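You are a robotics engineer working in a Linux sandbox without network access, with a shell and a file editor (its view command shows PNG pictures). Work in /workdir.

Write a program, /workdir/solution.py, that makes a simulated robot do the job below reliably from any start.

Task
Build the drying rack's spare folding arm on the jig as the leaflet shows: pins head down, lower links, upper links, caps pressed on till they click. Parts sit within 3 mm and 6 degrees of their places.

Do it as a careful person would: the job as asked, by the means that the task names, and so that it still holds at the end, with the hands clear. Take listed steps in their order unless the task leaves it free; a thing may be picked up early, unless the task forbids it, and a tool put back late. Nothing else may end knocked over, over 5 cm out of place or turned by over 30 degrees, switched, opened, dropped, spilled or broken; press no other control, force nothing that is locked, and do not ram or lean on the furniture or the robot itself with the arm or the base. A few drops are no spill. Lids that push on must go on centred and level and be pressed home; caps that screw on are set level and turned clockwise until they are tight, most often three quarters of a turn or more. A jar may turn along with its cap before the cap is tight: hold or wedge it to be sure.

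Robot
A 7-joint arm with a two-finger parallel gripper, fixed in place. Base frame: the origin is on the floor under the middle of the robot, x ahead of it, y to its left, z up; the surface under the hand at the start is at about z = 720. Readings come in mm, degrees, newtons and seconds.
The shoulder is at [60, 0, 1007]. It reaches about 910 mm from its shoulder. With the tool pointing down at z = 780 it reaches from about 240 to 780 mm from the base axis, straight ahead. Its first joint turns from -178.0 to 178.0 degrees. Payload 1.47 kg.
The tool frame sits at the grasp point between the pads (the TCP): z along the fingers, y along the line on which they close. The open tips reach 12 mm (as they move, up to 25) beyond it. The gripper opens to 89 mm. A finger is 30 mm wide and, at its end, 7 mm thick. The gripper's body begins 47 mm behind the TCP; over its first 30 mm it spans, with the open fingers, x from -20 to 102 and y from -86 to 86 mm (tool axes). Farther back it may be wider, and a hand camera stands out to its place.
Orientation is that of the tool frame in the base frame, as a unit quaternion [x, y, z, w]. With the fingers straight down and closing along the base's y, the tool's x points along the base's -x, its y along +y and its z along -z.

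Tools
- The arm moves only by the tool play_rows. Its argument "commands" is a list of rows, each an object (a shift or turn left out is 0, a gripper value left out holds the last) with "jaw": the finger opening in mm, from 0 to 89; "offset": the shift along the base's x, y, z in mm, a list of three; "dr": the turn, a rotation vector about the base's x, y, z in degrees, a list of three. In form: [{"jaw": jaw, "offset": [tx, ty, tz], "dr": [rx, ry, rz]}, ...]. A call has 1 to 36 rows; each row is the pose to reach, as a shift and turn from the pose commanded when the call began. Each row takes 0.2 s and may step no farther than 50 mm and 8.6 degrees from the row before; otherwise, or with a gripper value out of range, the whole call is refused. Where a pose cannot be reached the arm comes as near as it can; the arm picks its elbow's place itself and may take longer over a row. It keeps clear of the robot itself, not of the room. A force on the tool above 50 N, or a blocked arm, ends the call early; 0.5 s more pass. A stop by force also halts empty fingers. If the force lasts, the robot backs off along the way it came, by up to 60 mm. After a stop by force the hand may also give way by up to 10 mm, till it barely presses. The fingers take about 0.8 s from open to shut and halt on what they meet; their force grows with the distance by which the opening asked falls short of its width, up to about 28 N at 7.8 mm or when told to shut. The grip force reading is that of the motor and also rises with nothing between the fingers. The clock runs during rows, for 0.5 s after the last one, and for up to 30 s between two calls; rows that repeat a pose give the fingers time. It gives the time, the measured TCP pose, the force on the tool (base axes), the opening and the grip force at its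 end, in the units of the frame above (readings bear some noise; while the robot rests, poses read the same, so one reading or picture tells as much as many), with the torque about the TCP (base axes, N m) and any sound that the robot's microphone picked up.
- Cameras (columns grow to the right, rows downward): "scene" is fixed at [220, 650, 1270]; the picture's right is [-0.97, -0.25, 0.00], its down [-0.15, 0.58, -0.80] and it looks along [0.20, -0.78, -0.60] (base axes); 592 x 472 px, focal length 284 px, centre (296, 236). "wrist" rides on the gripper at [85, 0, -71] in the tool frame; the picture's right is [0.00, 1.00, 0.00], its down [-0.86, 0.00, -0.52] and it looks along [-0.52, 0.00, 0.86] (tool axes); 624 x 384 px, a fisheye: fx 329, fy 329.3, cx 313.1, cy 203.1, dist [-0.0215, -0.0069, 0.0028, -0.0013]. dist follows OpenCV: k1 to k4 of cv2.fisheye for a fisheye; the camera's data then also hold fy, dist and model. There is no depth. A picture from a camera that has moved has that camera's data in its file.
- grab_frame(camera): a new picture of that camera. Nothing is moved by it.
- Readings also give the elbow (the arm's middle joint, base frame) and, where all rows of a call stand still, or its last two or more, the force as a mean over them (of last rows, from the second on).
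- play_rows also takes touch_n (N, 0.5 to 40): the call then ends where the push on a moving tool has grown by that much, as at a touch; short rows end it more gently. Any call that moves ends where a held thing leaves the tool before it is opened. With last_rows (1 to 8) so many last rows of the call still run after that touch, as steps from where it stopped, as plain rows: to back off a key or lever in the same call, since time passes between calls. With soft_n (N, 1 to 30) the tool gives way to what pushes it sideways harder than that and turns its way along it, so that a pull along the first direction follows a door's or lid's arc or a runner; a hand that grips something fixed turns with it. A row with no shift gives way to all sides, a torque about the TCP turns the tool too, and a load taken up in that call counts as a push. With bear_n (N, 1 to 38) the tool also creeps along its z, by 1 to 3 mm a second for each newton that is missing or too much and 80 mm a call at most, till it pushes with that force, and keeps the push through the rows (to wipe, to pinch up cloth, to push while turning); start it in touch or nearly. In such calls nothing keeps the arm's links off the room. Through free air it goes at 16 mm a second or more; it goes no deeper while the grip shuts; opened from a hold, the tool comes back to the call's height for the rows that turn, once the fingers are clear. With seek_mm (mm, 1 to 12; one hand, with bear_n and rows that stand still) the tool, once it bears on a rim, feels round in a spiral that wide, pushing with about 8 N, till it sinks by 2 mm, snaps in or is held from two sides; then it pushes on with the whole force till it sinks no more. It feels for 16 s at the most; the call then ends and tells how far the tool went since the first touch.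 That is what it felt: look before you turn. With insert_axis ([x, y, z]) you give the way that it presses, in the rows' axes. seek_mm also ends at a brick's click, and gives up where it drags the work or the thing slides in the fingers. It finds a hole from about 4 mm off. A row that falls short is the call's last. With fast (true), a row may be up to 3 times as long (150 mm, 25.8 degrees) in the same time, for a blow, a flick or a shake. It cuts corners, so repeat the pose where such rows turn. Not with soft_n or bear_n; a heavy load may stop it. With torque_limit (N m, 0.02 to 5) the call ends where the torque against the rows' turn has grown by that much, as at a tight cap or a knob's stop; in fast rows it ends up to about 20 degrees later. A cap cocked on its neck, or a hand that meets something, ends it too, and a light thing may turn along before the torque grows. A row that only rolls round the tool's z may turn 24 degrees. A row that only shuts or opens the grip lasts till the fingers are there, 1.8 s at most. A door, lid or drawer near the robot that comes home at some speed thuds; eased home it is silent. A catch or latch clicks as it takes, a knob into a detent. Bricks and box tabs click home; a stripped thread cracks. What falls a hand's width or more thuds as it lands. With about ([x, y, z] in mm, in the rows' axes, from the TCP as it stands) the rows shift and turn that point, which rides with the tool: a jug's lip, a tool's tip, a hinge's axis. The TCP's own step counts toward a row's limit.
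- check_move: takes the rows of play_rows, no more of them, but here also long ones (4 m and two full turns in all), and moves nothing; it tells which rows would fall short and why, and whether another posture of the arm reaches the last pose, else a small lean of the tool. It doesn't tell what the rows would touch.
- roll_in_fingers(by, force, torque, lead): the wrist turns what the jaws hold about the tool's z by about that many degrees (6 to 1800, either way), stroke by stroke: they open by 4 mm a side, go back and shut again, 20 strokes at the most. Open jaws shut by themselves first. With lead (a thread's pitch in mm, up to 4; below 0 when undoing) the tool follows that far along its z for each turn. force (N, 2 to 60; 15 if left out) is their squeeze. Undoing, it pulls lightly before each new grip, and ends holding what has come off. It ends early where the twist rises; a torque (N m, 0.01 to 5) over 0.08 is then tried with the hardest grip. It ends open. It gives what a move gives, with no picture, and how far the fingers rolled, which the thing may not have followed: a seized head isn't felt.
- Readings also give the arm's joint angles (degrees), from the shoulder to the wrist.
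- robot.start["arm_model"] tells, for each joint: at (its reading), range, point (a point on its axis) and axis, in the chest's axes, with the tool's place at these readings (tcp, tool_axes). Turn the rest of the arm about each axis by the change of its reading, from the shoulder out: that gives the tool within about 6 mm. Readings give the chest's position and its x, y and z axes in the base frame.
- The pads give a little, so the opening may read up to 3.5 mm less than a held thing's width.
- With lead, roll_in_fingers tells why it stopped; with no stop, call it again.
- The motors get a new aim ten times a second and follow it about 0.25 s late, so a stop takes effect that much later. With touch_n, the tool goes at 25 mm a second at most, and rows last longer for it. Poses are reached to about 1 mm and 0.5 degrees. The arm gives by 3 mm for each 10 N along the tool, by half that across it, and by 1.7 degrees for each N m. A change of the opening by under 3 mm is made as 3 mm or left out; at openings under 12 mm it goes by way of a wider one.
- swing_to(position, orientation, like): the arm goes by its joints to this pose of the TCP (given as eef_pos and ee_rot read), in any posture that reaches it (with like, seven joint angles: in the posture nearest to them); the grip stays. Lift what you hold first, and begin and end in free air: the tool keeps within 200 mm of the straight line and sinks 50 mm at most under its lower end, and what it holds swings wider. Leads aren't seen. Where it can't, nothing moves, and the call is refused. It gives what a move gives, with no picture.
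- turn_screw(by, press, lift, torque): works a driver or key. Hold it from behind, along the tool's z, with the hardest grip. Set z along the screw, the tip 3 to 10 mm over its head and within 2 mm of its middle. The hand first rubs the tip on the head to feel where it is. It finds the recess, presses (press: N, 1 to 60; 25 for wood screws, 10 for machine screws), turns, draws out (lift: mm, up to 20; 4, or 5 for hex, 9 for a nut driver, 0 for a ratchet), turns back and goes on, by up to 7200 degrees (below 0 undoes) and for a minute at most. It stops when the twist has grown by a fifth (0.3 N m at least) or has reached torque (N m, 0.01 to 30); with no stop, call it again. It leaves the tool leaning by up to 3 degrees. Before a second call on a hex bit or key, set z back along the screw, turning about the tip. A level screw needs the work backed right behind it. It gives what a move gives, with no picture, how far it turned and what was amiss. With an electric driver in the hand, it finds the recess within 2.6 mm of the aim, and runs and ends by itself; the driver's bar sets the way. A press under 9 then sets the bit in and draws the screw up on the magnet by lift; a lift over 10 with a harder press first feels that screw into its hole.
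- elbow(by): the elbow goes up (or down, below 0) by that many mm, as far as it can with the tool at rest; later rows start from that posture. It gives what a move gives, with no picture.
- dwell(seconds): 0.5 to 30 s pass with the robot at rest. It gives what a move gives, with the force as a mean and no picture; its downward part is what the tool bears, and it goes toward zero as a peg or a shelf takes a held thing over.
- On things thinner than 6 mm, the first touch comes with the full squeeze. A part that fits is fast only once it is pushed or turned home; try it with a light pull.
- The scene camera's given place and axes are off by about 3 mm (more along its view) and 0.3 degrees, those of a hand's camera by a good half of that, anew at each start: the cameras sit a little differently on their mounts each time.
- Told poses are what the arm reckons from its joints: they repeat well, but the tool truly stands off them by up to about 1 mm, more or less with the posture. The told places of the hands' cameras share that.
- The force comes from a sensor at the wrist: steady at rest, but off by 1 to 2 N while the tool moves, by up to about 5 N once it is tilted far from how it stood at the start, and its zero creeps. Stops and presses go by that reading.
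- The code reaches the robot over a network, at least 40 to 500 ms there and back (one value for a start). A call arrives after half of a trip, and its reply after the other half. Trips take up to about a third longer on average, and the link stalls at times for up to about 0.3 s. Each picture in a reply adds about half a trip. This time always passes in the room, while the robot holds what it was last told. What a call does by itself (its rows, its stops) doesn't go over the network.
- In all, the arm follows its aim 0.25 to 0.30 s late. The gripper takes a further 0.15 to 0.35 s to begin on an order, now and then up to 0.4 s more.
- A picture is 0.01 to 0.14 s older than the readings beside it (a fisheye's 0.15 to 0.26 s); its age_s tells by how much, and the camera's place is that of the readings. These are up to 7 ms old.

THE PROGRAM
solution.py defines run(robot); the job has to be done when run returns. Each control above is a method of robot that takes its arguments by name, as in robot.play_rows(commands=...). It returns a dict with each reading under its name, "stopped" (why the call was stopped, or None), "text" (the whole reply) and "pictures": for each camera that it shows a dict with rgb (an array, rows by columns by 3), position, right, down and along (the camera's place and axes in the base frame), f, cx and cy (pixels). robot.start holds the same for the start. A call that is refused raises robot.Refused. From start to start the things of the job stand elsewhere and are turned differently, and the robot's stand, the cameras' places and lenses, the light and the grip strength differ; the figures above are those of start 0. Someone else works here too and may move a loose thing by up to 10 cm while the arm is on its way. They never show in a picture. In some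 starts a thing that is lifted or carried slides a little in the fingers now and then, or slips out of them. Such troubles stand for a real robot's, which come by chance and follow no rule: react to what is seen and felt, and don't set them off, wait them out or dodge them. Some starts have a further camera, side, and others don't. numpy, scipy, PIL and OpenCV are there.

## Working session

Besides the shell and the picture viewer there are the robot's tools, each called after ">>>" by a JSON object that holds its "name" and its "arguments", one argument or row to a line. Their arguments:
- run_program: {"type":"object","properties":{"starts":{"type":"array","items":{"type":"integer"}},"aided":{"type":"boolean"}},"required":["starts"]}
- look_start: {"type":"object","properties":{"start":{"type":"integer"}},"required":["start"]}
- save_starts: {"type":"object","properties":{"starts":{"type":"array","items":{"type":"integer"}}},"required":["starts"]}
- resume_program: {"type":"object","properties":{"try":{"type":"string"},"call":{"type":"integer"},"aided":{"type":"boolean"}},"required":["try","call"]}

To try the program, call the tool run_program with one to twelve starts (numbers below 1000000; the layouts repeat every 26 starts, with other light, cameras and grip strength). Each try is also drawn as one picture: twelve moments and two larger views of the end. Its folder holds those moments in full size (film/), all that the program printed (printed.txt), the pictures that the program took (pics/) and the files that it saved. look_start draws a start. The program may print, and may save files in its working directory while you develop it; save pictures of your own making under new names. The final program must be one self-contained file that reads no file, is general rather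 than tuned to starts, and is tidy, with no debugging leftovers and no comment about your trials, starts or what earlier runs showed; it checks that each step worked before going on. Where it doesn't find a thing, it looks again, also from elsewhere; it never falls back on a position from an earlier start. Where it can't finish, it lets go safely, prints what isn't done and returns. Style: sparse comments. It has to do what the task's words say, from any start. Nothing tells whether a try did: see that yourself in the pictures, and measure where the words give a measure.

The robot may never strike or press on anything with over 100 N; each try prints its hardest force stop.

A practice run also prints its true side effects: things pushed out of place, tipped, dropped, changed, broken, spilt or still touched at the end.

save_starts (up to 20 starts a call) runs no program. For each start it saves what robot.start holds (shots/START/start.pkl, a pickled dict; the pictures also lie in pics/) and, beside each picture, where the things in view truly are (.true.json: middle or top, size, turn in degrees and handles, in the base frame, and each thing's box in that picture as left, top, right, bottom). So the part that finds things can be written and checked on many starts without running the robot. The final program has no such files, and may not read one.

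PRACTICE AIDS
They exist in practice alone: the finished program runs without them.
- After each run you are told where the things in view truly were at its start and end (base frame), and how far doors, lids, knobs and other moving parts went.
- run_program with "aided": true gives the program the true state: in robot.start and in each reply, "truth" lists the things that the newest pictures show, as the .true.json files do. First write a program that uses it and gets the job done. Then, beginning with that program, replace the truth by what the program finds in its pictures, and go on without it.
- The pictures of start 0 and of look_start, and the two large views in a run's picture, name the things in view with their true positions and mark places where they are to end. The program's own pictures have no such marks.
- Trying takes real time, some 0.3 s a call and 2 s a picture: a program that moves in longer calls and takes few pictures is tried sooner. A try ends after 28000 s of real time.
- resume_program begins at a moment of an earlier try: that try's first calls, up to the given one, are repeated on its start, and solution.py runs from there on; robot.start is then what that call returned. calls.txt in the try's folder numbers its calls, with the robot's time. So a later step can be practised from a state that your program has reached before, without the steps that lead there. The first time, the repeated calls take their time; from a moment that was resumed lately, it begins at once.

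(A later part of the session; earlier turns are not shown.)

```bash
cd /workdir && ls runs/004_start4 runs/004_start4/*/; cat runs/004_start4/calls.txt; grep -v -E "chest|ft_|mean force|grasp_f" runs/004_start4/printed.txt | cut -c1-220 | head -120
```

```text
runs/004_start4:
calls.txt
film
film.png
pics
printed.txt
solution.py

runs/004_start4/film/:
00_0s.png
01_7s.png
02_7s.png
03_12s.png
04_12s.png
05_18s.png
06_18s.png
07_24s.png
08_24s.png
09_30s.png
10_30s.png
11_30s.png

runs/004_start4/pics/:
000_scene.json
000_scene.png
000_wrist.json
000_wrist.png
002_wrist.json
002_wrist.png
004_wrist.json
004_wrist.png
006_wrist.json
006_wrist.png
010_wrist.json
010_wrist.png
012_wrist.json
012_wrist.png
015_wrist.json
015_wrist.png
017_wrist.json
017_wrist.png
019_wrist.json
019_wrist.png
022_wrist.json
022_wrist.png
024_wrist.json
024_wrist.png
026_wrist.json
026_wrist.png
031_wrist.json
031_wrist.png
1 1.8 s play_rows
2 1.8 s grab_frame
3 3.5 s play_rows
4 3.5 s grab_frame
5 4.8 s play_rows
6 4.8 s grab_frame
7 6.6 s play_rows
8 9.2 s play_rows
9 9.3 s grab_frame
10 10.9 s play_rows
11 11.0 s grab_frame
12 12.2 s play_rows
13 12.3 s grab_frame
14 14.4 s play_rows
15 14.5 s grab_frame
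16 16.1 s play_rows
17 16.2 s grab_frame
18 18.0 s play_rows
19 18.1 s grab_frame
20 20.5 s play_rows
21 20.6 s grab_frame
22 21.9 s play_rows
23 22.0 s grab_frame
24 23.6 s play_rows
25 26.4 s play_rows
26 28.2 s play_rows
27 28.2 s grab_frame
28 30.1 s play_rows
[520, 20, 900] time_s: 1.8
eef_pos: [520.0, 19.9, 899.5]
ee_rot: [-0.001, 1.0, 0.0, 0.0]
grip_width: 88.8
joint angles: [-99.0, -54.9, 84.0, 120.6, 56.5, 77.4, 142.1]
elbow: [149.0, 226.1, 1180.1]
joints allow a turn about the tool's z of: [40.0, -350.0]
taken
[540, 20, 820] time_s: 3.5
eef_pos: [540.5, 20.0, 819.9]
ee_rot: [-0.001, 1.0, 0.0, 0.0]
grip_width: 88.8
joint angles: [-106.5, -58.5, 96.8, 119.9, 64.5, 69.7, 140.1]
elbow: [182.0, 228.1, 1155.1]
joints allow a turn about the tool's z of: [40.0, -350.0]
taken
[540, 20, 790] time_s: 4.8
eef_pos: [540.2, 19.8, 790.1]
ee_rot: [-0.001, 1.0, 0.0, 0.0]
grip_width: 88.8
joint angles: [-108.2, -60.1, 100.8, 120.4, 67.8, 66.9, 138.8]
elbow: [189.9, 230.1, 1144.9]
joints allow a turn about the tool's z of: [40.0, -350.0]
taken
[540, 20, 950] time_s: 6.6
eef_pos: [540.2, 20.5, 950.4]
ee_rot: [-0.001, 1.0, 0.0, 0.0]
grip_width: 88.8
joint angles: [-102.3, -52.3, 81.7, 112.1, 52.1, 82.9, 145.1]
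elbow: [159.0, 211.1, 1192.1]
joints allow a turn about the tool's z of: [40.0, -350.0]
[600, 320, 950] time_s: 9.2
eef_pos: [599.4, 320.4, 950.0]
ee_rot: [0.0, 0.94, 0.0, 0.341]
grip_width: 88.8
joint angles: [-74.6, -76.4, 86.1, 110.6, 80.6, 49.1, 172.7]
elbow: [35.0, 288.0, 1079.1]
joints allow a turn about the tool's z of: [0.0, -360.0]
taken
[650, 260, 920] time_s: 10.9
eef_pos: [650.2, 259.6, 920.3]
ee_rot: [0.001, 0.94, 0.001, 0.341]
grip_width: 88.8
joint angles: [-84.7, -74.7, 91.6, 109.3, 87.8, 44.9, 161.6]
elbow: [86.0, 287.1, 1083.1]
joints allow a turn about the tool's z of: [10.0, -340.0]
taken
[650, 400, 920] time_s: 12.2
eef_pos: [650.3, 345.1, 920.3]
ee_rot: [0.0, 0.94, 0.0, 0.342]
grip_width: 88.8
joint angles: [-85.3, -86.2, 85.4, 98.0, 88.4, 54.1, 175.6]
elbow: [88.0, 295.0, 1031.2]
out of reach, approached as far as the arm can: row 3 (row 3: joint 7 at its end (1 is at the shoulder); short by 20.0 mm and 0.0 degrees)
joints allow a turn about the tool's z of: [0.0, -350.0]
taken
[560, 315, 900] time_s: 14.4
eef_pos: [559.8, 260.2, 900.4]
ee_rot: [-0.001, 1.0, 0.002, -0.002]
grip_width: 88.8
joint angles: [-95.0, -69.1, 87.1, 95.1, 69.1, 91.1, 169.0]
elbow: [135.9, 267.0, 1114.0]
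joints allow a turn about the tool's z of: [0.0, -360.0]
taken
[590, 315, 790] time_s: 16.1
eef_pos: [589.9, 259.4, 789.6]
ee_rot: [-0.001, 1.0, 0.002, -0.002]
grip_width: 88.8
joint angles: [-101.2, -76.5, 97.9, 92.7, 76.9, 81.9, 167.9]
elbow: [165.9, 271.0, 1068.0]
joints allow a turn about the tool's z of: [0.0, -360.0]
taken
[460, 322, 790] time_s: 18.0
eef_pos: [460.1, 267.0, 790.1]
ee_rot: [-0.001, 1.0, 0.002, -0.001]
grip_width: 88.8
joint angles: [-75.3, -74.1, 93.5, 119.5, 77.8, 79.5, 166.7]
elbow: [38.9, 287.0, 1083.8]
joints allow a turn about the tool's z of: [10.0, -360.0]
taken
[460, 322, 790] time_s: 20.5
eef_pos: [459.9, 266.9, 790.1]
ee_rot: [-0.001, 1.0, 0.002, -0.002]
grip_width: 0.0
joint angles: [-75.2, -74.1, 93.4, 119.5, 77.8, 79.5, 166.7]
elbow: [38.9, 287.0, 1083.8]
joints allow a turn about the tool's z of: [10.0, -360.0]
taken
[528, 462, 790] time_s: 21.9
eef_pos: [496.2, 342.1, 790.1]
ee_rot: [-0.002, 1.0, 0.0, -0.001]
grip_width: 88.8
joint angles: [-82.8, -91.8, 84.4, 101.7, 90.6, 96.0, 175.4]
elbow: [75.0, 297.1, 1002.8]
out of reach, approached as far as the arm can: row 3 (row 3: joint 7 at its end (1 is at the shoulder); short by 33.0 mm and 0.0 degrees)
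joints allow a turn about the tool's z of: [0.0, -350.0]
taken
[528, 462, 900] time_s: 23.6
eef_pos: [496.1, 342.1, 900.3]
ee_rot: [-0.002, 1.0, 0.0, -0.001]
grip_width: 88.8
joint angles: [-88.5, -92.8, 67.1, 96.6, 90.3, 113.2, 175.4]
elbow: [101.2, 295.0, 1013.0]
joints allow a turn about the tool's z of: [0.0, -350.0]
[656, 166, 900] time_s: 26.4
eef_pos: [624.5, 46.4, 899.8]
ee_rot: [-0.002, 1.0, 0.001, -0.001]
grip_width: 88.8
joint angles: [-122.3, -88.4, 70.9, 93.4, 87.2, 109.1, 143.3]
elbow: [258.1, 221.0, 1032.1]
joints allow a turn about the tool's z of: [30.0, -320.0]
[656, 166, 770] time_s: 28.2
eef_pos: [624.5, 45.9, 770.0]
ee_rot: [-0.002, 1.0, 0.001, -0.001]
grip_width: 88.8
joint angles: [-118.6, -98.5, 81.8, 99.0, 97.2, 99.5, 143.4]
elbow: [245.0, 230.1, 971.2]
joints allow a turn about the tool's z of: [30.0, -320.0]
taken
[656, 166, 900] time_s: 30.1
```

View /workdir/runs/004_start4/film.png

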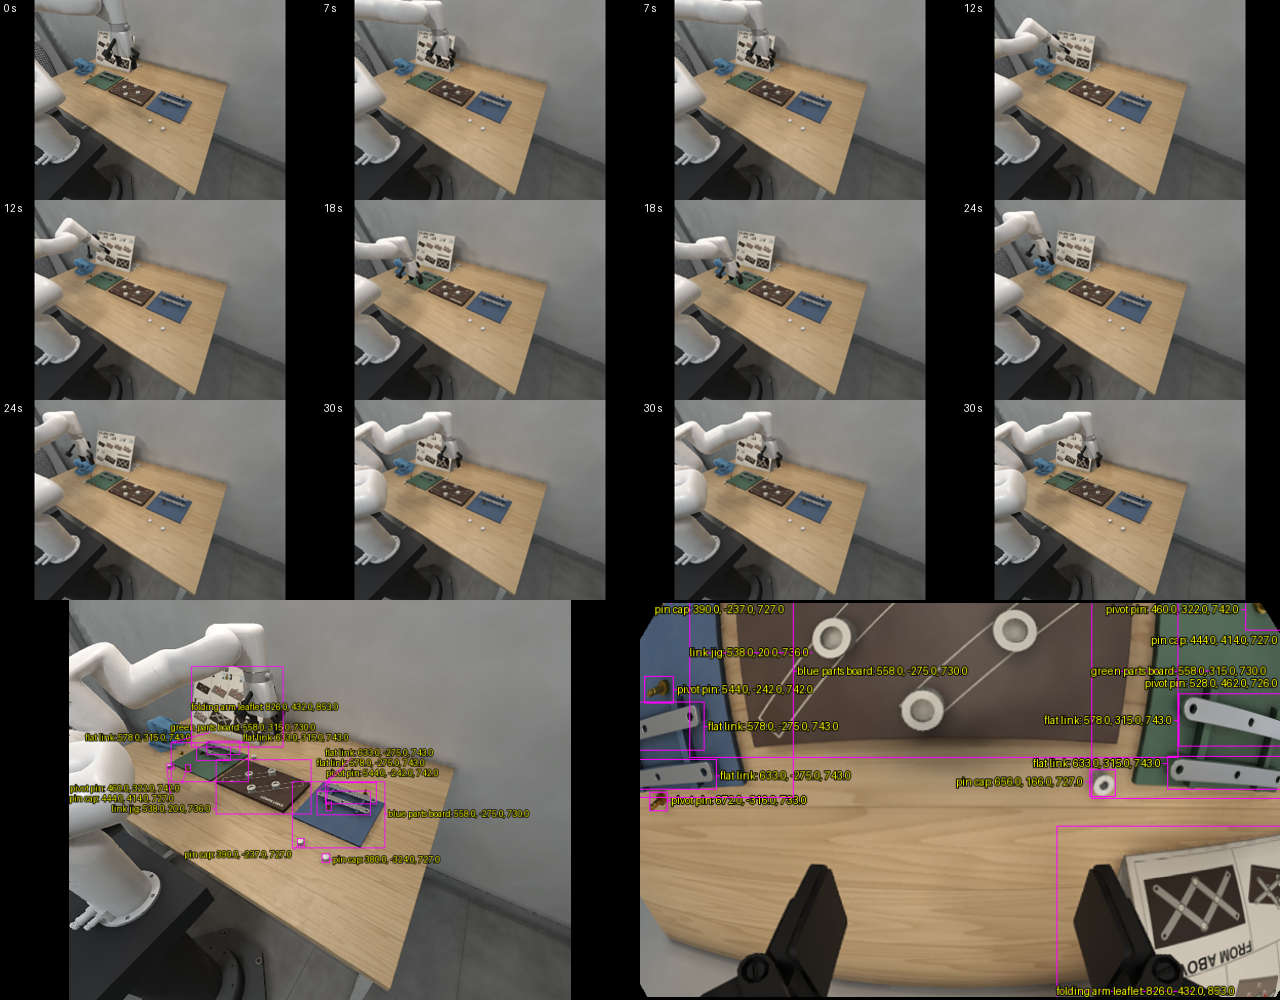

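```bash
cd /workdir && cat > mont.py <<'E'
import sys,cv2,numpy as np
out=sys.argv[1]; sc=float(sys.argv[2]); cols=int(sys.argv[3]); fs=sys.argv[4:]
ims=[]
for f in fs:
    rot=f.endswith(':r'); f=f[:-2] if rot else f
    im=cv2.imread(f)
    if rot: im=im[::-1,::-1].copy()
    im=cv2.resize(im,None,fx=sc,fy=sc,interpolation=cv2.INTER_CUBIC)
    cv2.putText(im,f.split('/')[-1],(5,14),0,0.45,(0,255,255),1)
    ims.append(im)
h=max(i.shape[0] for i in ims);w=max(i.shape[1] for i in ims)
ims=[np.pad(i,((0,h-i.shape[0]),(0,w-i.shape[1]),(0,0))) for i in ims]
while len(ims)%cols: ims.append(ims[0]*0)
cv2.imwrite(out,np.vstack([np.hstack(ims[i:i+cols]) for i in range(0,len(ims),cols)]))
E
P=runs/004_start4/pics; python3 mont.py v/a.png 2 1 $P/012_wrist.png:r $P/015_wrist.png:r;  python3 mont.py v/b.png 1 2 $P/002_wrist.png $P/004_wrist.png $P/006_wrist.png $P/017_wrist.png $P/019_wrist.png $P/022_wrist.png $P/024_wrist.png $P/026_wrist.png
```

```text
(no output)
```

View /workdir/v/a.png

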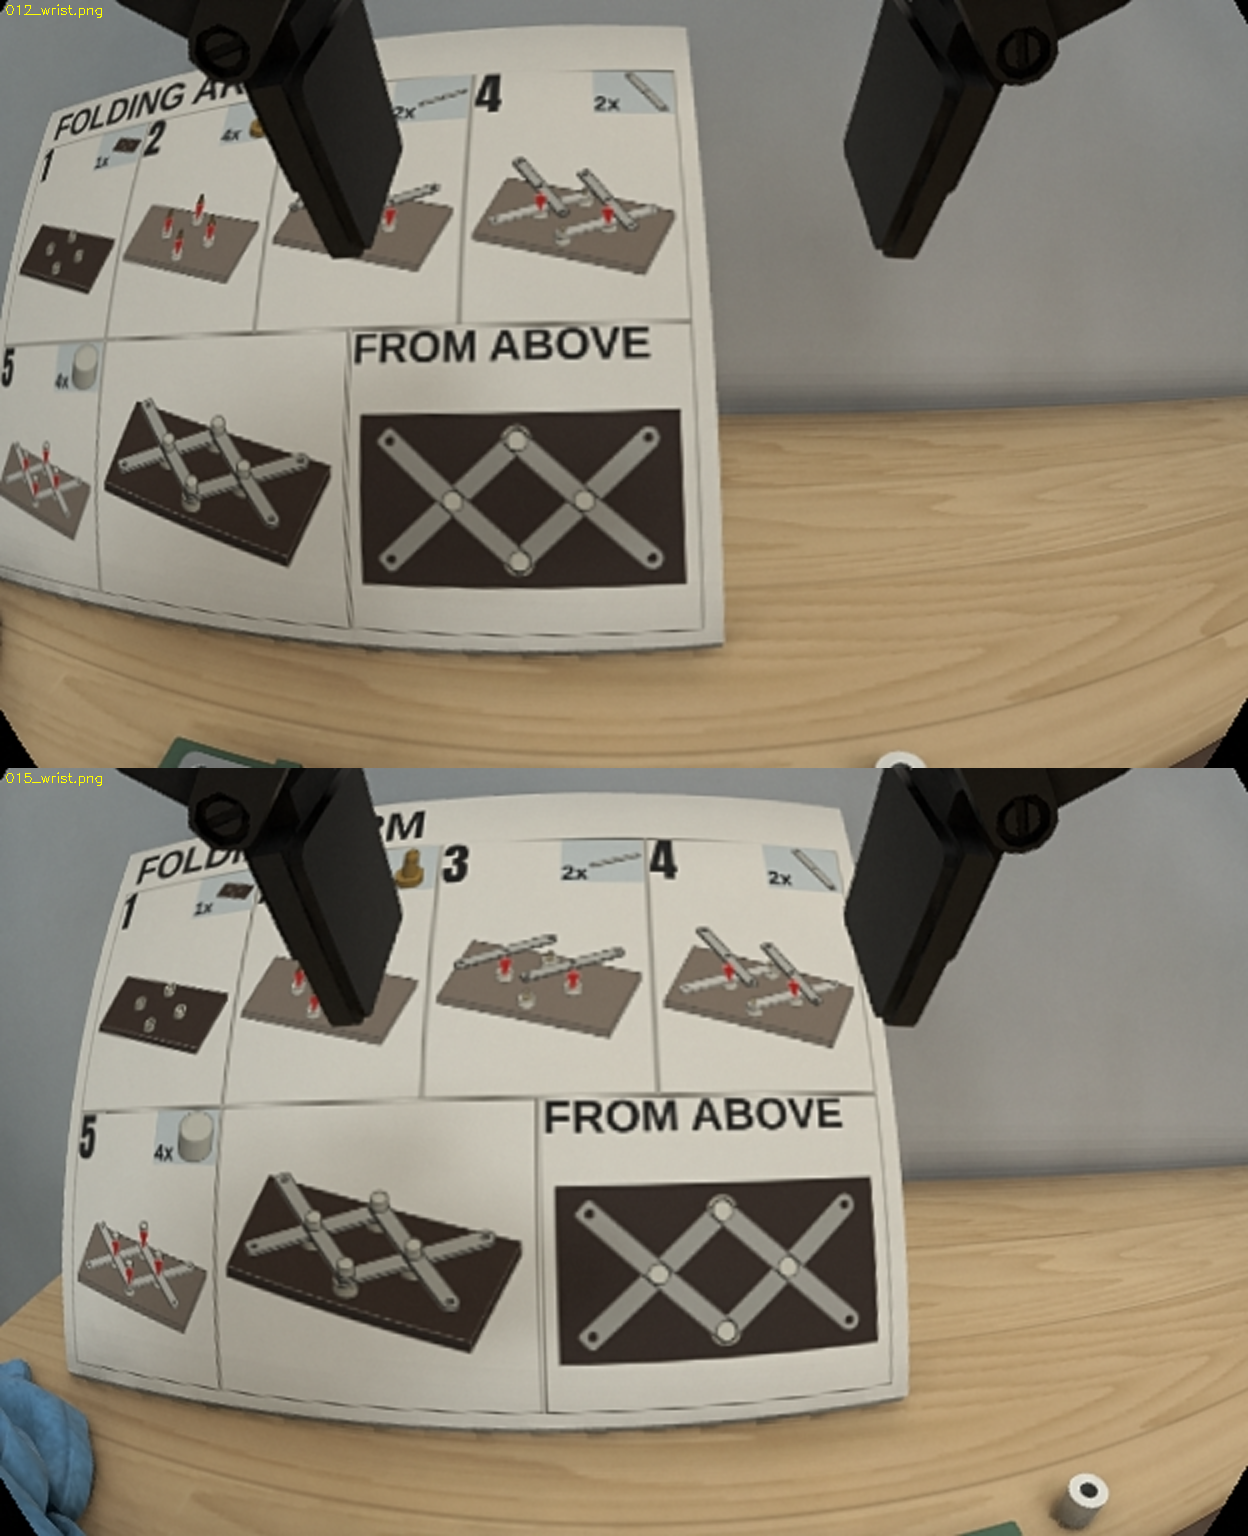

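View /workdir/v/b.png

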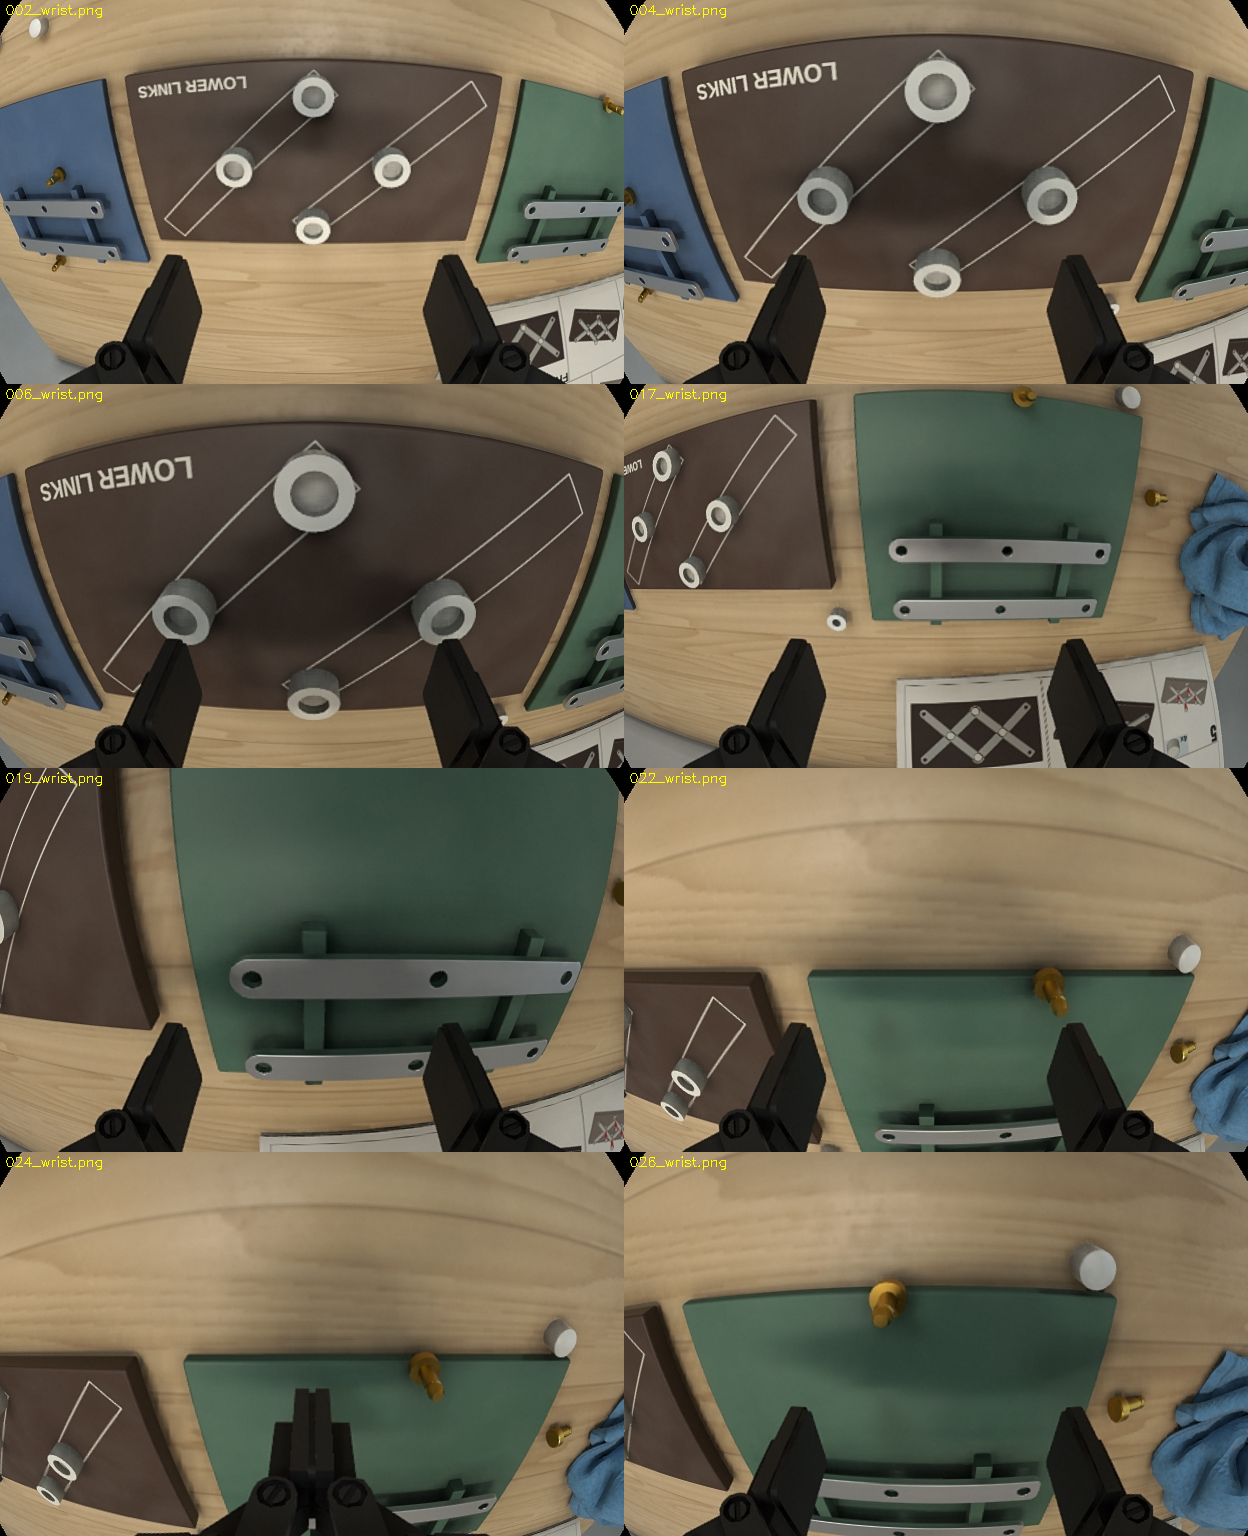

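```bash
cd /workdir && cat > crop.py <<'E'
import sys,cv2,numpy as np
# crop.py out size scale cols file:x:y ...
out=sys.argv[1]; S=int(sys.argv[2]); sc=float(sys.argv[3]); cols=int(sys.argv[4])
ims=[]
for a in sys.argv[5:]:
    f,x,y=a.split(':'); x=int(x);y=int(y)
    im=np.pad(cv2.imread(f),((S,S),(S,S),(0,0)))
    c=im[y+S//2:y+S//2+S,x+S//2:x+S//2+S]
    c=cv2.resize(c,None,fx=sc,fy=sc,interpolation=cv2.INTER_CUBIC)
    cv2.putText(c,f.split('/')[-1][:3],(3,12),0,0.4,(0,255,255),1)
    ims.append(c)
while len(ims)%cols: ims.append(ims[0]*0)
cv2.imwrite(out,np.vstack([np.hstack(ims[i:i+cols]) for i in range(0,len(ims),cols)]))
E
P=runs/004_start4/pics; python3 crop.py v/a.png 80 5 3 $P/026_wrist.png:262:150 $P/026_wrist.png:502:255 $P/022_wrist.png:428:222 $P/006_wrist.png:185:225 $P/019_wrist.png:255:210 $P/015_wrist.png:83:20; cat $P/026_wrist.json; ls $P
```

```text
{"position": [411.8, 342.6, 860.3], "right": [-0.0024, 1.0, 0.0003], "down": [0.8579, 0.0019, 0.5139], "along": [0.5139, 0.0015, -0.8579], "f": 329.0, "cx": 313.1, "cy": 203.1, "fy": 329.3, "dist": [-0.0215, -0.0069, 0.0028, -0.0013], "model": "fisheye", "age_s": 0.169}000_scene.json
000_scene.png
000_wrist.json
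000_wrist.png
002_wrist.json
002_wrist.png
004_wrist.json
004_wrist.png
006_wrist.json
006_wrist.png
010_wrist.json
010_wrist.png
012_wrist.json
012_wrist.png
015_wrist.json
015_wrist.png
017_wrist.json
017_wrist.png
019_wrist.json
019_wrist.png
022_wrist.json
022_wrist.png
024_wrist.json
024_wrist.png
026_wrist.json
026_wrist.png
031_wrist.json
031_wrist.png
```

View /workdir/v/a.png

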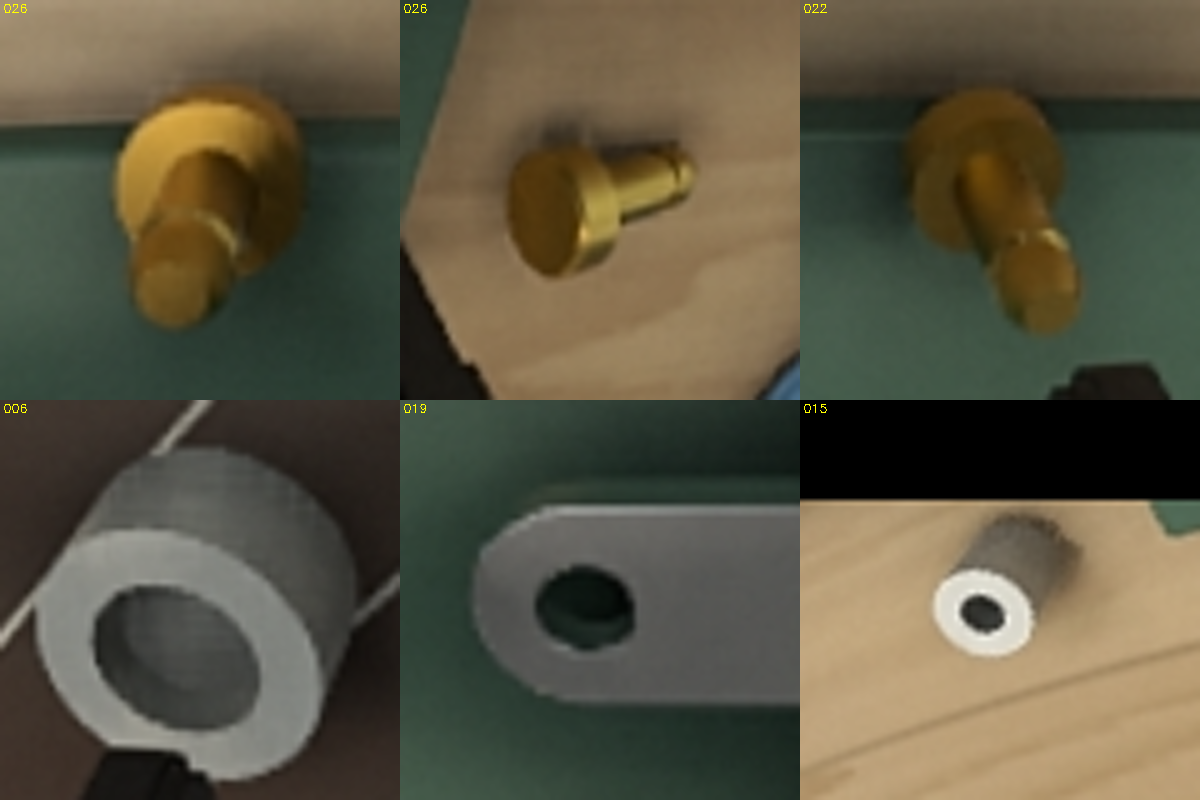

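```bash
cd /workdir && cat > /tmp/k.py <<'E'
import pickle,numpy as np
from scipy.spatial.transform import Rotation as Rot
np.set_printoptions(precision=1,suppress=True,linewidth=200)
for s in range(26):
    d=pickle.load(open(f'shots/{s}/start.pkl','rb'))
    w=d['pictures']['wrist']; R=Rot.from_quat(d['ee_rot']).as_matrix()
    C=np.array([w['right'],w['down'],w['along']]).T
    print(s,np.array(d['joint angles']),d['chest position'],np.array(d['arm_model']['point'][0]),R.T@(w['position']-d['eef_pos']),Rot.from_matrix(R.T@C).as_euler('xyz',degrees=True),w['f'],w['fy'],w['cx'],w['cy'],w['rgb'].shape[:2], w['dist'].round(3).tolist()[:1])
m=d['arm_model']
def fk(m,q):
    T=np.eye(4);pts=[];ax=[]
    for i in range(7):
        p=np.array(m['point'][i]);a=np.array(m['axis'][i]);a=a/np.linalg.norm(a)
        pts.append(T[:3,:3]@p+T[:3,3]);ax.append(T[:3,:3]@a)
        Ri=Rot.from_rotvec(a*np.radians(q[i]-m['at'][i])).as_matrix()
        Ti=np.eye(4);Ti[:3,:3]=Ri;Ti[:3,3]=p-Ri@p;T=T@Ti
    return T[:3,:3]@m['tcp']+T[:3,3],T[:3,:3]@np.array(m['tool_axes']).T,np.array(pts),np.array(ax)
for x in fk(m,np.zeros(7)): print(x)
E
python3 /tmp/k.py
```

```text
0 [-42.2 -13.1   8.3 120.6   1.9  72.4 145.2] [-0.1, -0.1, 1007.0] [60.  0.  0.] [ 84.7   0.8 -70.1] [-31.1  -0.1  90.1] 329.0 329.3 313.1 203.1 (384, 624) [-0.022]
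1 [-27.    1.2  -1.3 111.5   0.   67.3 151.7] [0.1, -0.0, 1006.9] [60.  0.  0.] [ 84.6   0.8 -70.2] [-31.1   0.   90. ] 329.0 329.3 313.1 203.1 (384, 624) [-0.022]
2 [  44.     2.     1.2  101.6    0.    76.4 -134.9] [-0.2, -0.1, 1006.9] [60.  0.  0.] [ 84.9   0.6 -69.9] [-31.2  -0.1  90. ] 329.0 329.3 313.1 203.1 (384, 624) [-0.022]
3 [-105.7  -47.5   64.4  121.9   41.9   85.2  124.6] [-0.1, -0.1, 1007.0] [60.  0.  0.] [ 84.7   0.6 -70.3] [-31.1   0.   90.1] 329.0 329.3 313.1 203.1 (384, 624) [-0.022]
4 [-97.1 -50.2  64.8 123.   44.2  85.8 132.4] [0.1, 0.1, 1007.1] [60.  0.  0.] [ 84.8   0.7 -70.2] [-31.1   0.   90. ] 329.0 329.3 313.1 203.1 (384, 624) [-0.022]
5 [  64.3  -23.3   -0.9  129.5   -0.4   73.7 -116.3] [-0.0, -0.0, 1007.0] [60.  0.  0.] [ 84.9   0.9 -70.1] [-31.2   0.   90. ] 329.0 329.3 313.1 203.1 (384, 624) [-0.022]
6 [  55.4   -5.9    1.1  114.8    0.2   71.1 -123.5] [-0.1, -0.1, 1007.2] [60.  0.  0.] [ 84.8   0.7 -69.9] [-31.1   0.   89.9] 329.0 329.3 313.1 203.1 (384, 624) [-0.022]
7 [  94.   -34.3  -60.9  122.7  -30.3   77.6 -134.8] [0.2, -0.1, 1007.1] [60.  0.  0.] [ 84.7   1.  -70.3] [-31.2   0.   89.9] 329.0 329.3 313.1 203.1 (384, 624) [-0.022]
8 [  57.1  -10.     0.5  124.7    0.1   65.3 -122.5] [0.0, 0.0, 1007.0] [60.  0.  0.] [ 84.6   0.9 -70.4] [-31.1   0.   90. ] 329.0 329.3 313.1 203.1 (384, 624) [-0.022]
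9 [  59.   -37.4  -22.1  136.1  -13.5   79.6 -136.5] [-0.1, 0.0, 1007.0] [60.  0.  0.] [ 84.7   0.6 -70.1] [-31.1   0.   90. ] 329.0 329.3 313.1 203.1 (384, 624) [-0.022]
10 [  66.7  -27.1    1.1  142.8    0.5   64.3 -112.5] [0.1, -0.1, 1007.2] [60.  0.  0.] [ 84.8   0.8 -70.3] [-31.3  -0.1  90. ] 329.0 329.3 313.1 203.1 (384, 624) [-0.022]
11 [  68.4  -22.5  -36.3  130.2  -14.1   68.8 -140.7] [0.1, -0.0, 1007.0] [60.  0.  0.] [ 84.8   0.5 -69.9] [-31.2  -0.   90.1] 329.0 329.3 313.1 203.1 (384, 624) [-0.022]
12 [-102.4  -46.5   63.   120.1   40.4   86.5  128. ] [0.0, 0.0, 1007.0] [60.  0.  0.] [ 84.7   0.8 -69.9] [-31.1   0.1  89.9] 329.0 329.3 313.1 203.1 (384, 624) [-0.022]
13 [  49.5  -11.4    0.4  118.5    0.1   73.  -130.2] [-0.1, 0.1, 1006.9] [60.  0.  0.] [ 84.8   0.5 -70.2] [-31.1   0.   90. ] 329.0 329.3 313.1 203.1 (384, 624) [-0.022]
14 [  91.6  -35.5  -54.9  116.7  -28.4   86.1 -135.5] [0.0, 0.0, 1007.0] [60.  0.  0.] [ 84.7   0.7 -70. ] [-31.2   0.   90.1] 329.0 329.3 313.1 203.1 (384, 624) [-0.022]
15 [  55.5  -40.   -38.6  128.4  -23.6   85.2 -153.8] [-0.1, 0.0, 1007.0] [60.  0.  0.] [ 84.9   0.8 -69.9] [-31.3  -0.   89.9] 329.0 329.3 313.1 203.1 (384, 624) [-0.022]
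16 [  70.4  -38.7  -39.   125.3  -23.3   86.9 -140.4] [0.1, -0.0, 1007.1] [60.  0.  0.] [ 84.6   0.7 -70.1] [-31.1   0.   90. ] 329.0 329.3 313.1 203.1 (384, 624) [-0.022]
17 [-44.9 -24.1   4.7 139.8   2.1  64.3 138.5] [0.1, -0.1, 1007.1] [60.  0.  0.] [ 84.4   0.4 -70.1] [-31.1  -0.1  90. ] 329.0 329.3 313.1 203.1 (384, 624) [-0.022]
18 [  34.8    1.1    2.4  104.3    0.    74.6 -142.8] [0.1, -0.0, 1007.2] [60.  0.  0.] [ 84.8   0.3 -70. ] [-31.3   0.   89.9] 329.0 329.3 313.1 203.1 (384, 624) [-0.022]
19 [  67.8  -36.5  -33.3  134.5  -19.5   78.  -135.8] [-0.2, 0.0, 1007.0] [60.  0.  0.] [ 84.6   0.6 -69.9] [-31.    0.1  90. ] 329.0 329.3 313.1 203.1 (384, 624) [-0.022]
20 [  82.5  -49.5  -47.4  124.7  -34.1   93.  -134.7] [0.0, -0.1, 1007.0] [60.  0.  0.] [ 84.9   0.6 -69.8] [-31.2   0.   89.9] 329.0 329.3 313.1 203.1 (384, 624) [-0.022]
21 [-93.9 -46.2  60.3 115.7  38.9  91.3 137.6] [-0.0, 0.1, 1007.1] [60.  0.  0.] [ 84.8   0.6 -70.3] [-31.   -0.   89.9] 329.0 329.3 313.1 203.1 (384, 624) [-0.022]
22 [  55.   -21.9    0.3  122.1    0.1   79.8 -124.8] [-0.1, -0.2, 1007.0] [60.  0.  0.] [ 84.9   0.7 -70.1] [-31.1  -0.1  89.9] 329.0 329.3 313.1 203.1 (384, 624) [-0.022]
23 [-101.8  -50.6   66.7  124.9   45.6   83.5  127.3] [0.1, 0.1, 1007.2] [60.  0.  0.] [ 84.7   0.5 -70. ] [-31.1  -0.   90. ] 329.0 329.3 313.1 203.1 (384, 624) [-0.022]
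24 [  77.5  -46.8  -50.9  119.9  -34.5   93.3 -144.9] [-0.1, -0.3, 1007.0] [60.  0.  0.] [ 84.8   0.7 -70. ] [-31.3   0.1  90. ] 329.0 329.3 313.1 203.1 (384, 624) [-0.022]
25 [-26.3   0.9  -1.3 110.9   0.   68.2 152.4] [-0.0, -0.1, 1006.9] [60.  0.  0.] [ 84.6   0.9 -70.4] [-31.1  -0.1  90. ] 329.0 329.3 313.1 203.1 (384, 624) [-0.022]
[-40.8   0.1 882.3]
[[-1.  0.  0.]
 [-0. -1.  0.]
 [ 0.  0.  1.]]
[[ 60.    0.    0. ]
 [ 60.    0.    0. ]
 [ 60.    0.  293. ]
 [112.5   0.  293. ]
 [ 35.1  -0.  635.5]
 [ 35.1  -0.  635.5]
 [-40.8  -0.  732.5]]
[[ 0.  0.  1.]
 [ 0.  1.  0.]
 [ 0.  0.  1.]
 [-0.  1. -0.]
 [ 0. -0.  1.]
 [-0.  1. -0.]
 [ 0.  0.  1.]]
```

```bash
cd /workdir && cat > explib.py <<'E'
import numpy as np, pickle
from scipy.spatial.transform import Rotation as Rot
np.set_printoptions(precision=2,suppress=True,linewidth=200)
def rv(v): return Rot.from_rotvec(np.radians(v)).as_matrix()
def hand(yaw,tilt=0.):
    # yaw: heading of the camera side (tool x); tilt>0 lifts the camera side
    return rv([0,0,yaw])@rv([0,-tilt,0])@np.diag([1.,-1,-1])
class Arm:
    def __init__(s,robot):
        s.robot=robot; s.m=robot.start['arm_model']; s.chest=np.array(robot.start['chest position']); s.jaw=89; s.note(robot.start)
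    def note(s,r):
        s.r=r; s.p=np.array(r['eef_pos'],float); s.R=Rot.from_quat(r['ee_rot']).as_matrix(); s.q=np.array(r['joint angles']); return r
    def fk(s,q):
        m=s.m;R=np.eye(3);t=s.chest.copy();pts=[];ax=[]
        for i in range(7):
            p=np.array(m['point'][i]);a=np.array(m['axis'][i]);a=a/np.linalg.norm(a)
            pts.append(R@p+t);ax.append(R@a)
            Ri=rv(a*(q[i]-m['at'][i])); t=t+R@(p-Ri@p);R=R@Ri
        return R@m['tcp']+t,R@np.array(m['tool_axes']).T,np.array(pts),np.array(ax)
    def ik(s,p,R,q=None):
        az=np.degrees(np.arctan2(p[1],p[0]-60))
        if q is None: q=np.array([az,10,0,120,0,60,0.]); 
        q=np.array(q,float)
        for i in range(100):
            p0,R0,pts,ax=s.fk(q)
            e=np.r_[(p-p0)/300,Rot.from_matrix(R@R0.T).as_rotvec()]
            J=np.vstack([np.cross(ax,p0-pts).T/300,ax.T])[:,[0,1,3,4,5,6]]
            d=np.linalg.solve(J.T@J+1e-3*np.eye(6),J.T@e); d*=min(1,.3/max(abs(d).max(),1e-9))
            q[[0,1,3,4,5,6]]+=np.degrees(d)
            if abs(e).max()<1e-4:break
        q[6]=(q[6]+180)%360-180
        return q
    def swing(s,p,R):
        p=np.array(p,float);q=s.ik(p,R)
        r=s.note(s.robot.swing_to(position=list(p),orientation=list(Rot.from_matrix(R).as_quat()),like=list(q)))
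        print('swing want',q,'got',s.q,s.p,r['time_s']); return r
    def go(s,p,R=None,jaw=None,step=40,hold=1,**kw):
        if jaw is not None: s.jaw=jaw
        d=np.array(p)-s.p; w=Rot.from_matrix(R@s.R.T).as_rotvec(degrees=True) if R is not None else np.zeros(3)
        n=int(max(1,np.ceil(np.linalg.norm(d)/step),np.ceil(np.linalg.norm(w)/8)))
        rows=[{'jaw':s.jaw,'offset':list(d*(i+1)/n),'dr':list(w*(i+1)/n)} for i in range(n)]
        r=s.note(s.robot.play_rows(commands=rows+[rows[-1]]*hold,**kw))
        s.err=(s.p-p, Rot.from_matrix(s.R@R.T).as_rotvec(degrees=True) if R is not None else 0)
        return r
    def grip(s,jaw,n=3):
        s.jaw=jaw; return s.note(s.robot.play_rows(commands=[{'jaw':jaw}]*n))
    def look(s):
        return s.robot.grab_frame(camera='wrist')
E
cat > e.py <<'E'
def run(robot):
    a=Arm(robot)
    a.swing([330,0,900],hand(0))
    for jaw in [89,60,40,30,20,16,8,0]:
        a.go([330,0,760],hand(0),jaw,hold=4); e=a.err
        r=a.go([330,0,722],hand(0),step=2,hold=0,touch_n=3)
        print(jaw,r['grip_width'],'z',a.p[2],r['ft_force'],r['stopped'],e)
        if jaw==89: print(r['text'])
    a.go([330,0,790],hand(0),8)
    for t in [-15,-30,-36,-42,-48]:
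        a.go([330,0,790],hand(0,t),8)
        a.go([330,0,765],hand(0,t),8)
        r=a.go([330,0,730],hand(0,t),step=2,hold=0,touch_n=3)
        print(t,'z',a.p[2],r['ft_force'],r['ft_torque'],r['stopped'],a.q)
    a.go([330,0,830],hand(0,-48),8)
    a.go([330,0,830],hand(0,0),8)
    a.go([330,0,830],hand(90,0),8)
    for t in [15,30,45,60,70,75,80]:
        a.go([330,0,790],hand(90,t),8)
        a.go([330,0,765],hand(90,t),8)
        r=a.go([330,0,730],hand(90,t),step=2,hold=0,touch_n=3)
        print(t,'z',a.p[2],r['ft_force'],r['ft_torque'],r['stopped'],a.q,a.fk(a.q)[2][5])
    robot.grab_frame(camera='scene')
    a.go([330,0,850],hand(90,80),8)
E
cat explib.py e.py > solution.py
```

```text
(no output)
```

>>> {"name": "run_program", "arguments": {
  "starts": [0],
  "aided": true
}}

```text
start 0: the program ran to its end; ended at 113 s after 59 calls; force stops 0; side effects: none; picture: runs/005_start0/film.png
truly, at the start (base frame, mm): pivot pin middle [477.0, 273.0, 742.0], turned 90.0 degrees; pivot pin middle [529.0, 203.0, 742.0], turned 11.0 degrees; pivot pin middle [371.0, -247.0, 733.0], turned 127.0 degrees; pivot pin middle [529.0, -210.0, 742.0], turned 78.0 degrees; flat link middle [591.0, 312.0, 743.0], turned -95.0 degrees; flat link middle [578.0, -275.0, 743.0], turned -90.0 degrees; flat link middle [646.0, 307.0, 743.0], turned -95.0 degrees; flat link middle [633.0, -275.0, 743.0], turned -90.0 degrees; pin cap middle [447.0, 330.0, 727.0], turned -22.0 degrees; pin cap middle [555.0, 360.0, 736.0], turned 127.0 degrees; pin cap middle [527.0, -351.0, 736.0], turned -136.0 degrees; pin cap middle [463.0, -266.0, 736.0], turned 15.0 degrees; blue parts board middle [558.0, -275.0, 730.0], turned -90.0 degrees; link jig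 middle [538.0, 20.0, 736.0], turned -90.0 degrees
truly, at the end (base frame, mm): pivot pin middle [477.0, 273.0, 742.0], turned 90.0 degrees; pivot pin middle [529.0, 203.0, 742.0], turned 11.0 degrees; flat link middle [591.0, 312.0, 743.0], turned -95.0 degrees; flat link middle [578.0, -275.0, 743.0], turned -90.0 degrees; flat link middle [646.0, 307.0, 743.0], turned -95.0 degrees; flat link middle [633.0, -275.0, 743.0], turned -90.0 degrees; pin cap middle [447.0, 330.0, 727.0], turned -22.0 degrees; pin cap middle [555.0, 360.0, 736.0], turned 127.0 degrees; link jig middle [538.0, 20.0, 736.0], turned -90.0 degrees; blue parts board middle [558.0, -275.0, 730.0], turned -90.0 degrees; green parts board middle [572.0, 314.0, 730.0], turned -95.0 degrees
manded pose now lies on the row's line, as far along as the tool got [  1.4  17.5  -1.5 137.3   0.8  61.2  -0.7]
-42 z 749.5 [-0.4, 0.2, 0.7] [-0.03, -0.07, 0.02] stopped in row 10: the force on the tool changed by as much as was asked; the commanded pose now lies on the row's line, as far along as the tool got [  1.4  22.2  -1.5 132.    0.6  67.7  -0.4]
-48 z 762.8 [0.2, 0.3, 0.2] [-0.04, 0.0, 0.03] stopped in row 3: the force on the tool changed by as much as was asked; the commanded pose now lies on the row's line, as far along as the tool got [  1.5  25.1  -1.3 126.7   0.4  76.   -0.4]
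15 z 748.0 [0.0, -0.3, 1.7] [-0.04, 0.04, 0.01] stopped in row 11: the force on the tool changed by as much as was asked; the commanded pose now lies on the row's line, as far along as the tool got [  46.6   -5.9  -53.   166.7   29.8   20.8 -124.2] [266.45 -22.02 997.4 ]
30 z 749.1 [0.4, 0.2, 0.4] [0.0, 0.02, 0.02] stopped in row 10: the force on the tool changed by as much as was asked; the commanded pose now lies on the row's line, as far along as the tool got [  53.9    6.3  -68.5  159.2   56.3   43.1 -155.2] [298.19 -62.75 997.42]
45 z 748.5 [0.3, 0.2, 0.5] [0.0, 0.02, 0.02] stopped in row 11: the force on the tool changed by as much as was asked; the commanded pose now lies on the row's line, as far along as the tool got [  34.3   24.1  -59.4  151.    66.    70.2 -172.5] [ 319.11 -121.66  975.81]
60 z 745.5 [0.4, 0.6, 0.7] [0.04, 0.0, 0.04] stopped in row 12: the force on the tool changed by as much as was asked; the commanded pose now lies on the row's line, as far along as the tool got [  -7.2   26.8  -26.1  143.5   58.3   75.9 -175.2] [ 324.09 -174.78  934.96]
70 z 743.8 [0.3, 0.2, -0.1] [0.03, 0.0, 0.03] stopped in row 13: the force on the tool changed by as much as was asked; the commanded pose now lies on the row's line, as far along as the tool got [ -29.7   33.    -8.   138.1   52.5   78.9 -174.9] [ 323.43 -204.8   899.54]
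75 z 752.0 [0.3, 0.2, 0.0] [0.01, 0.0, 0.03] stopped in row 9: the force on the tool changed by as much as was asked; the commanded pose now lies on the row's line, as far along as the tool got [ -32.2   35.7   -7.2  135.5   51.4   83.8 -175.6] [ 324.59 -218.39  889.29]
80 z 759.9 [0.2, 0.1, -0.1] [0.02, -0.01, 0.02] stopped in row 5: the force on the tool changed by as much as was asked; the commanded pose now lies on the row's line, as far along as the tool got [ -36.2   38.3   -4.6  133.1   49.5   87.6 -175.1] [ 325.19 -229.69  878.05]
```

```bash
cd /workdir && sed 's/the force on the tool changed by as much as was asked; the commanded pose now lies on the row.s line, as far along as the tool got/TOUCH/' runs/005_start0/printed.txt | head -32; head -12 runs/005_start0/calls.txt
```

```text
swing want [  0.02 -36.86   0.   160.65  -0.    56.2    0.01] got [  0.7 -36.7  -0.9 160.5  -0.5  56.3   0.2] [329.7  -0.4 899.8] 3.7
89 88.8 z 732.5 [0.2, 0.3, 0.3] stopped in row 17: TOUCH (array([0.1, 0. , 0.3]), array([ 0.11, -0.11,  0.  ]))
time_s: 10.1
eef_pos: [329.9, 0.5, 732.5]
ee_rot: [1.0, 0.001, 0.001, 0.002]
ft_force: [0.2, 0.3, 0.3]
ft_torque: [-0.01, 0.02, -0.01]
grip_width: 88.8
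grasp_force: 0.2
joint angles: [1.0, -0.3, -1.1, 169.1, -1.6, 11.0, 1.4]
elbow: [110.9, 0.0, 1300.0]
joints allow a turn about the tool's z of: [170.0, -170.0]
chest position: [-0.1, -0.1, 1007.0]
chest axes: [[1.0, 0.0, 0.0], [0.0, 1.0, 0.0], [0.0, 0.0, 1.0]]
stopped in row 17: TOUCH
60 60.0 z 741.1 [0.3, 0.0, 0.2] stopped in row 12: TOUCH (array([0.1, 0.2, 0.2]), array([0.23, 0.  , 0.  ]))
40 40.0 z 744.3 [0.4, 0.0, 0.6] stopped in row 10: TOUCH (array([-0.2, -0.2, -0.4]), array([-0.23, -0.11,  0.  ]))
30 30.0 z 744.7 [0.4, 0.0, 0.0] stopped in row 10: TOUCH (array([-0.5, -0.1, -0.2]), array([ 0.23,  0.  , -0.46]))
20 20.0 z 745.2 [0.2, 0.1, 0.2] stopped in row 10: TOUCH (array([ 0. , -0.1,  0.6]), array([0.  , 0.  , 0.23]))
16 16.0 z 745.3 [0.2, 0.0, 0.0] stopped in row 10: TOUCH (array([-0.2, -0. , -0.5]), array([0.  , 0.  , 0.23]))
8 8.0 z 745.0 [0.1, 0.3, 0.1] stopped in row 9: TOUCH (array([ 0.5, -0. , -0.5]), array([0.  , 0.11, 0.23]))
0 0.0 z 744.3 [0.1, 0.2, 0.7] stopped in row 10: TOUCH (array([-0.6, -0.2,  0.2]), array([ 0.  ,  0.  , -0.34]))
-15 z 748.1 [0.0, 0.2, 0.3] [-0.03, 0.01, 0.02] stopped in row 11: TOUCH [  1.6   2.5  -1.7 156.3   0.4  36.2  -0.7]
-30 z 749.1 [0.3, 0.2, 0.8] [-0.03, 0.05, 0.02] stopped in row 10: TOUCH [  1.5  12.7  -1.6 143.    0.7  54.2  -0.5]
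-36 z 749.2 [0.4, 0.4, 0.5] [-0.05, 0.01, 0.03] stopped in row 10: TOUCH [  1.4  17.5  -1.5 137.3   0.8  61.2  -0.7]
-42 z 749.5 [-0.4, 0.2, 0.7] [-0.03, -0.07, 0.02] stopped in row 10: TOUCH [  1.4  22.2  -1.5 132.    0.6  67.7  -0.4]
-48 z 762.8 [0.2, 0.3, 0.2] [-0.04, 0.0, 0.03] stopped in row 3: TOUCH [  1.5  25.1  -1.3 126.7   0.4  76.   -0.4]
15 z 748.0 [0.0, -0.3, 1.7] [-0.04, 0.04, 0.01] stopped in row 11: TOUCH [  46.6   -5.9  -53.   166.7   29.8   20.8 -124.2] [266.45 -22.02 997.4 ]
30 z 749.1 [0.4, 0.2, 0.4] [0.0, 0.02, 0.02] stopped in row 10: TOUCH [  53.9    6.3  -68.5  159.2   56.3   43.1 -155.2] [298.19 -62.75 997.42]
45 z 748.5 [0.3, 0.2, 0.5] [0.0, 0.02, 0.02] stopped in row 11: TOUCH [  34.3   24.1  -59.4  151.    66.    70.2 -172.5] [ 319.11 -121.66  975.81]
60 z 745.5 [0.4, 0.6, 0.7] [0.04, 0.0, 0.04] stopped in row 12: TOUCH [  -7.2   26.8  -26.1  143.5   58.3   75.9 -175.2] [ 324.09 -174.78  934.96]
70 z 743.8 [0.3, 0.2, -0.1] [0.03, 0.0, 0.03] stopped in row 13: TOUCH [ -29.7   33.    -8.   138.1   52.5   78.9 -174.9] [ 323.43 -204.8   899.54]
1 3.7 s swing_to
2 6.1 s play_rows
3 10.1 s play_rows
4 11.8 s play_rows
5 14.9 s play_rows
6 16.7 s play_rows
7 19.4 s play_rows
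8 21.1 s play_rows
9 23.8 s play_rows
10 25.5 s play_rows
11 28.2 s play_rows
12 29.9 s play_rows
```

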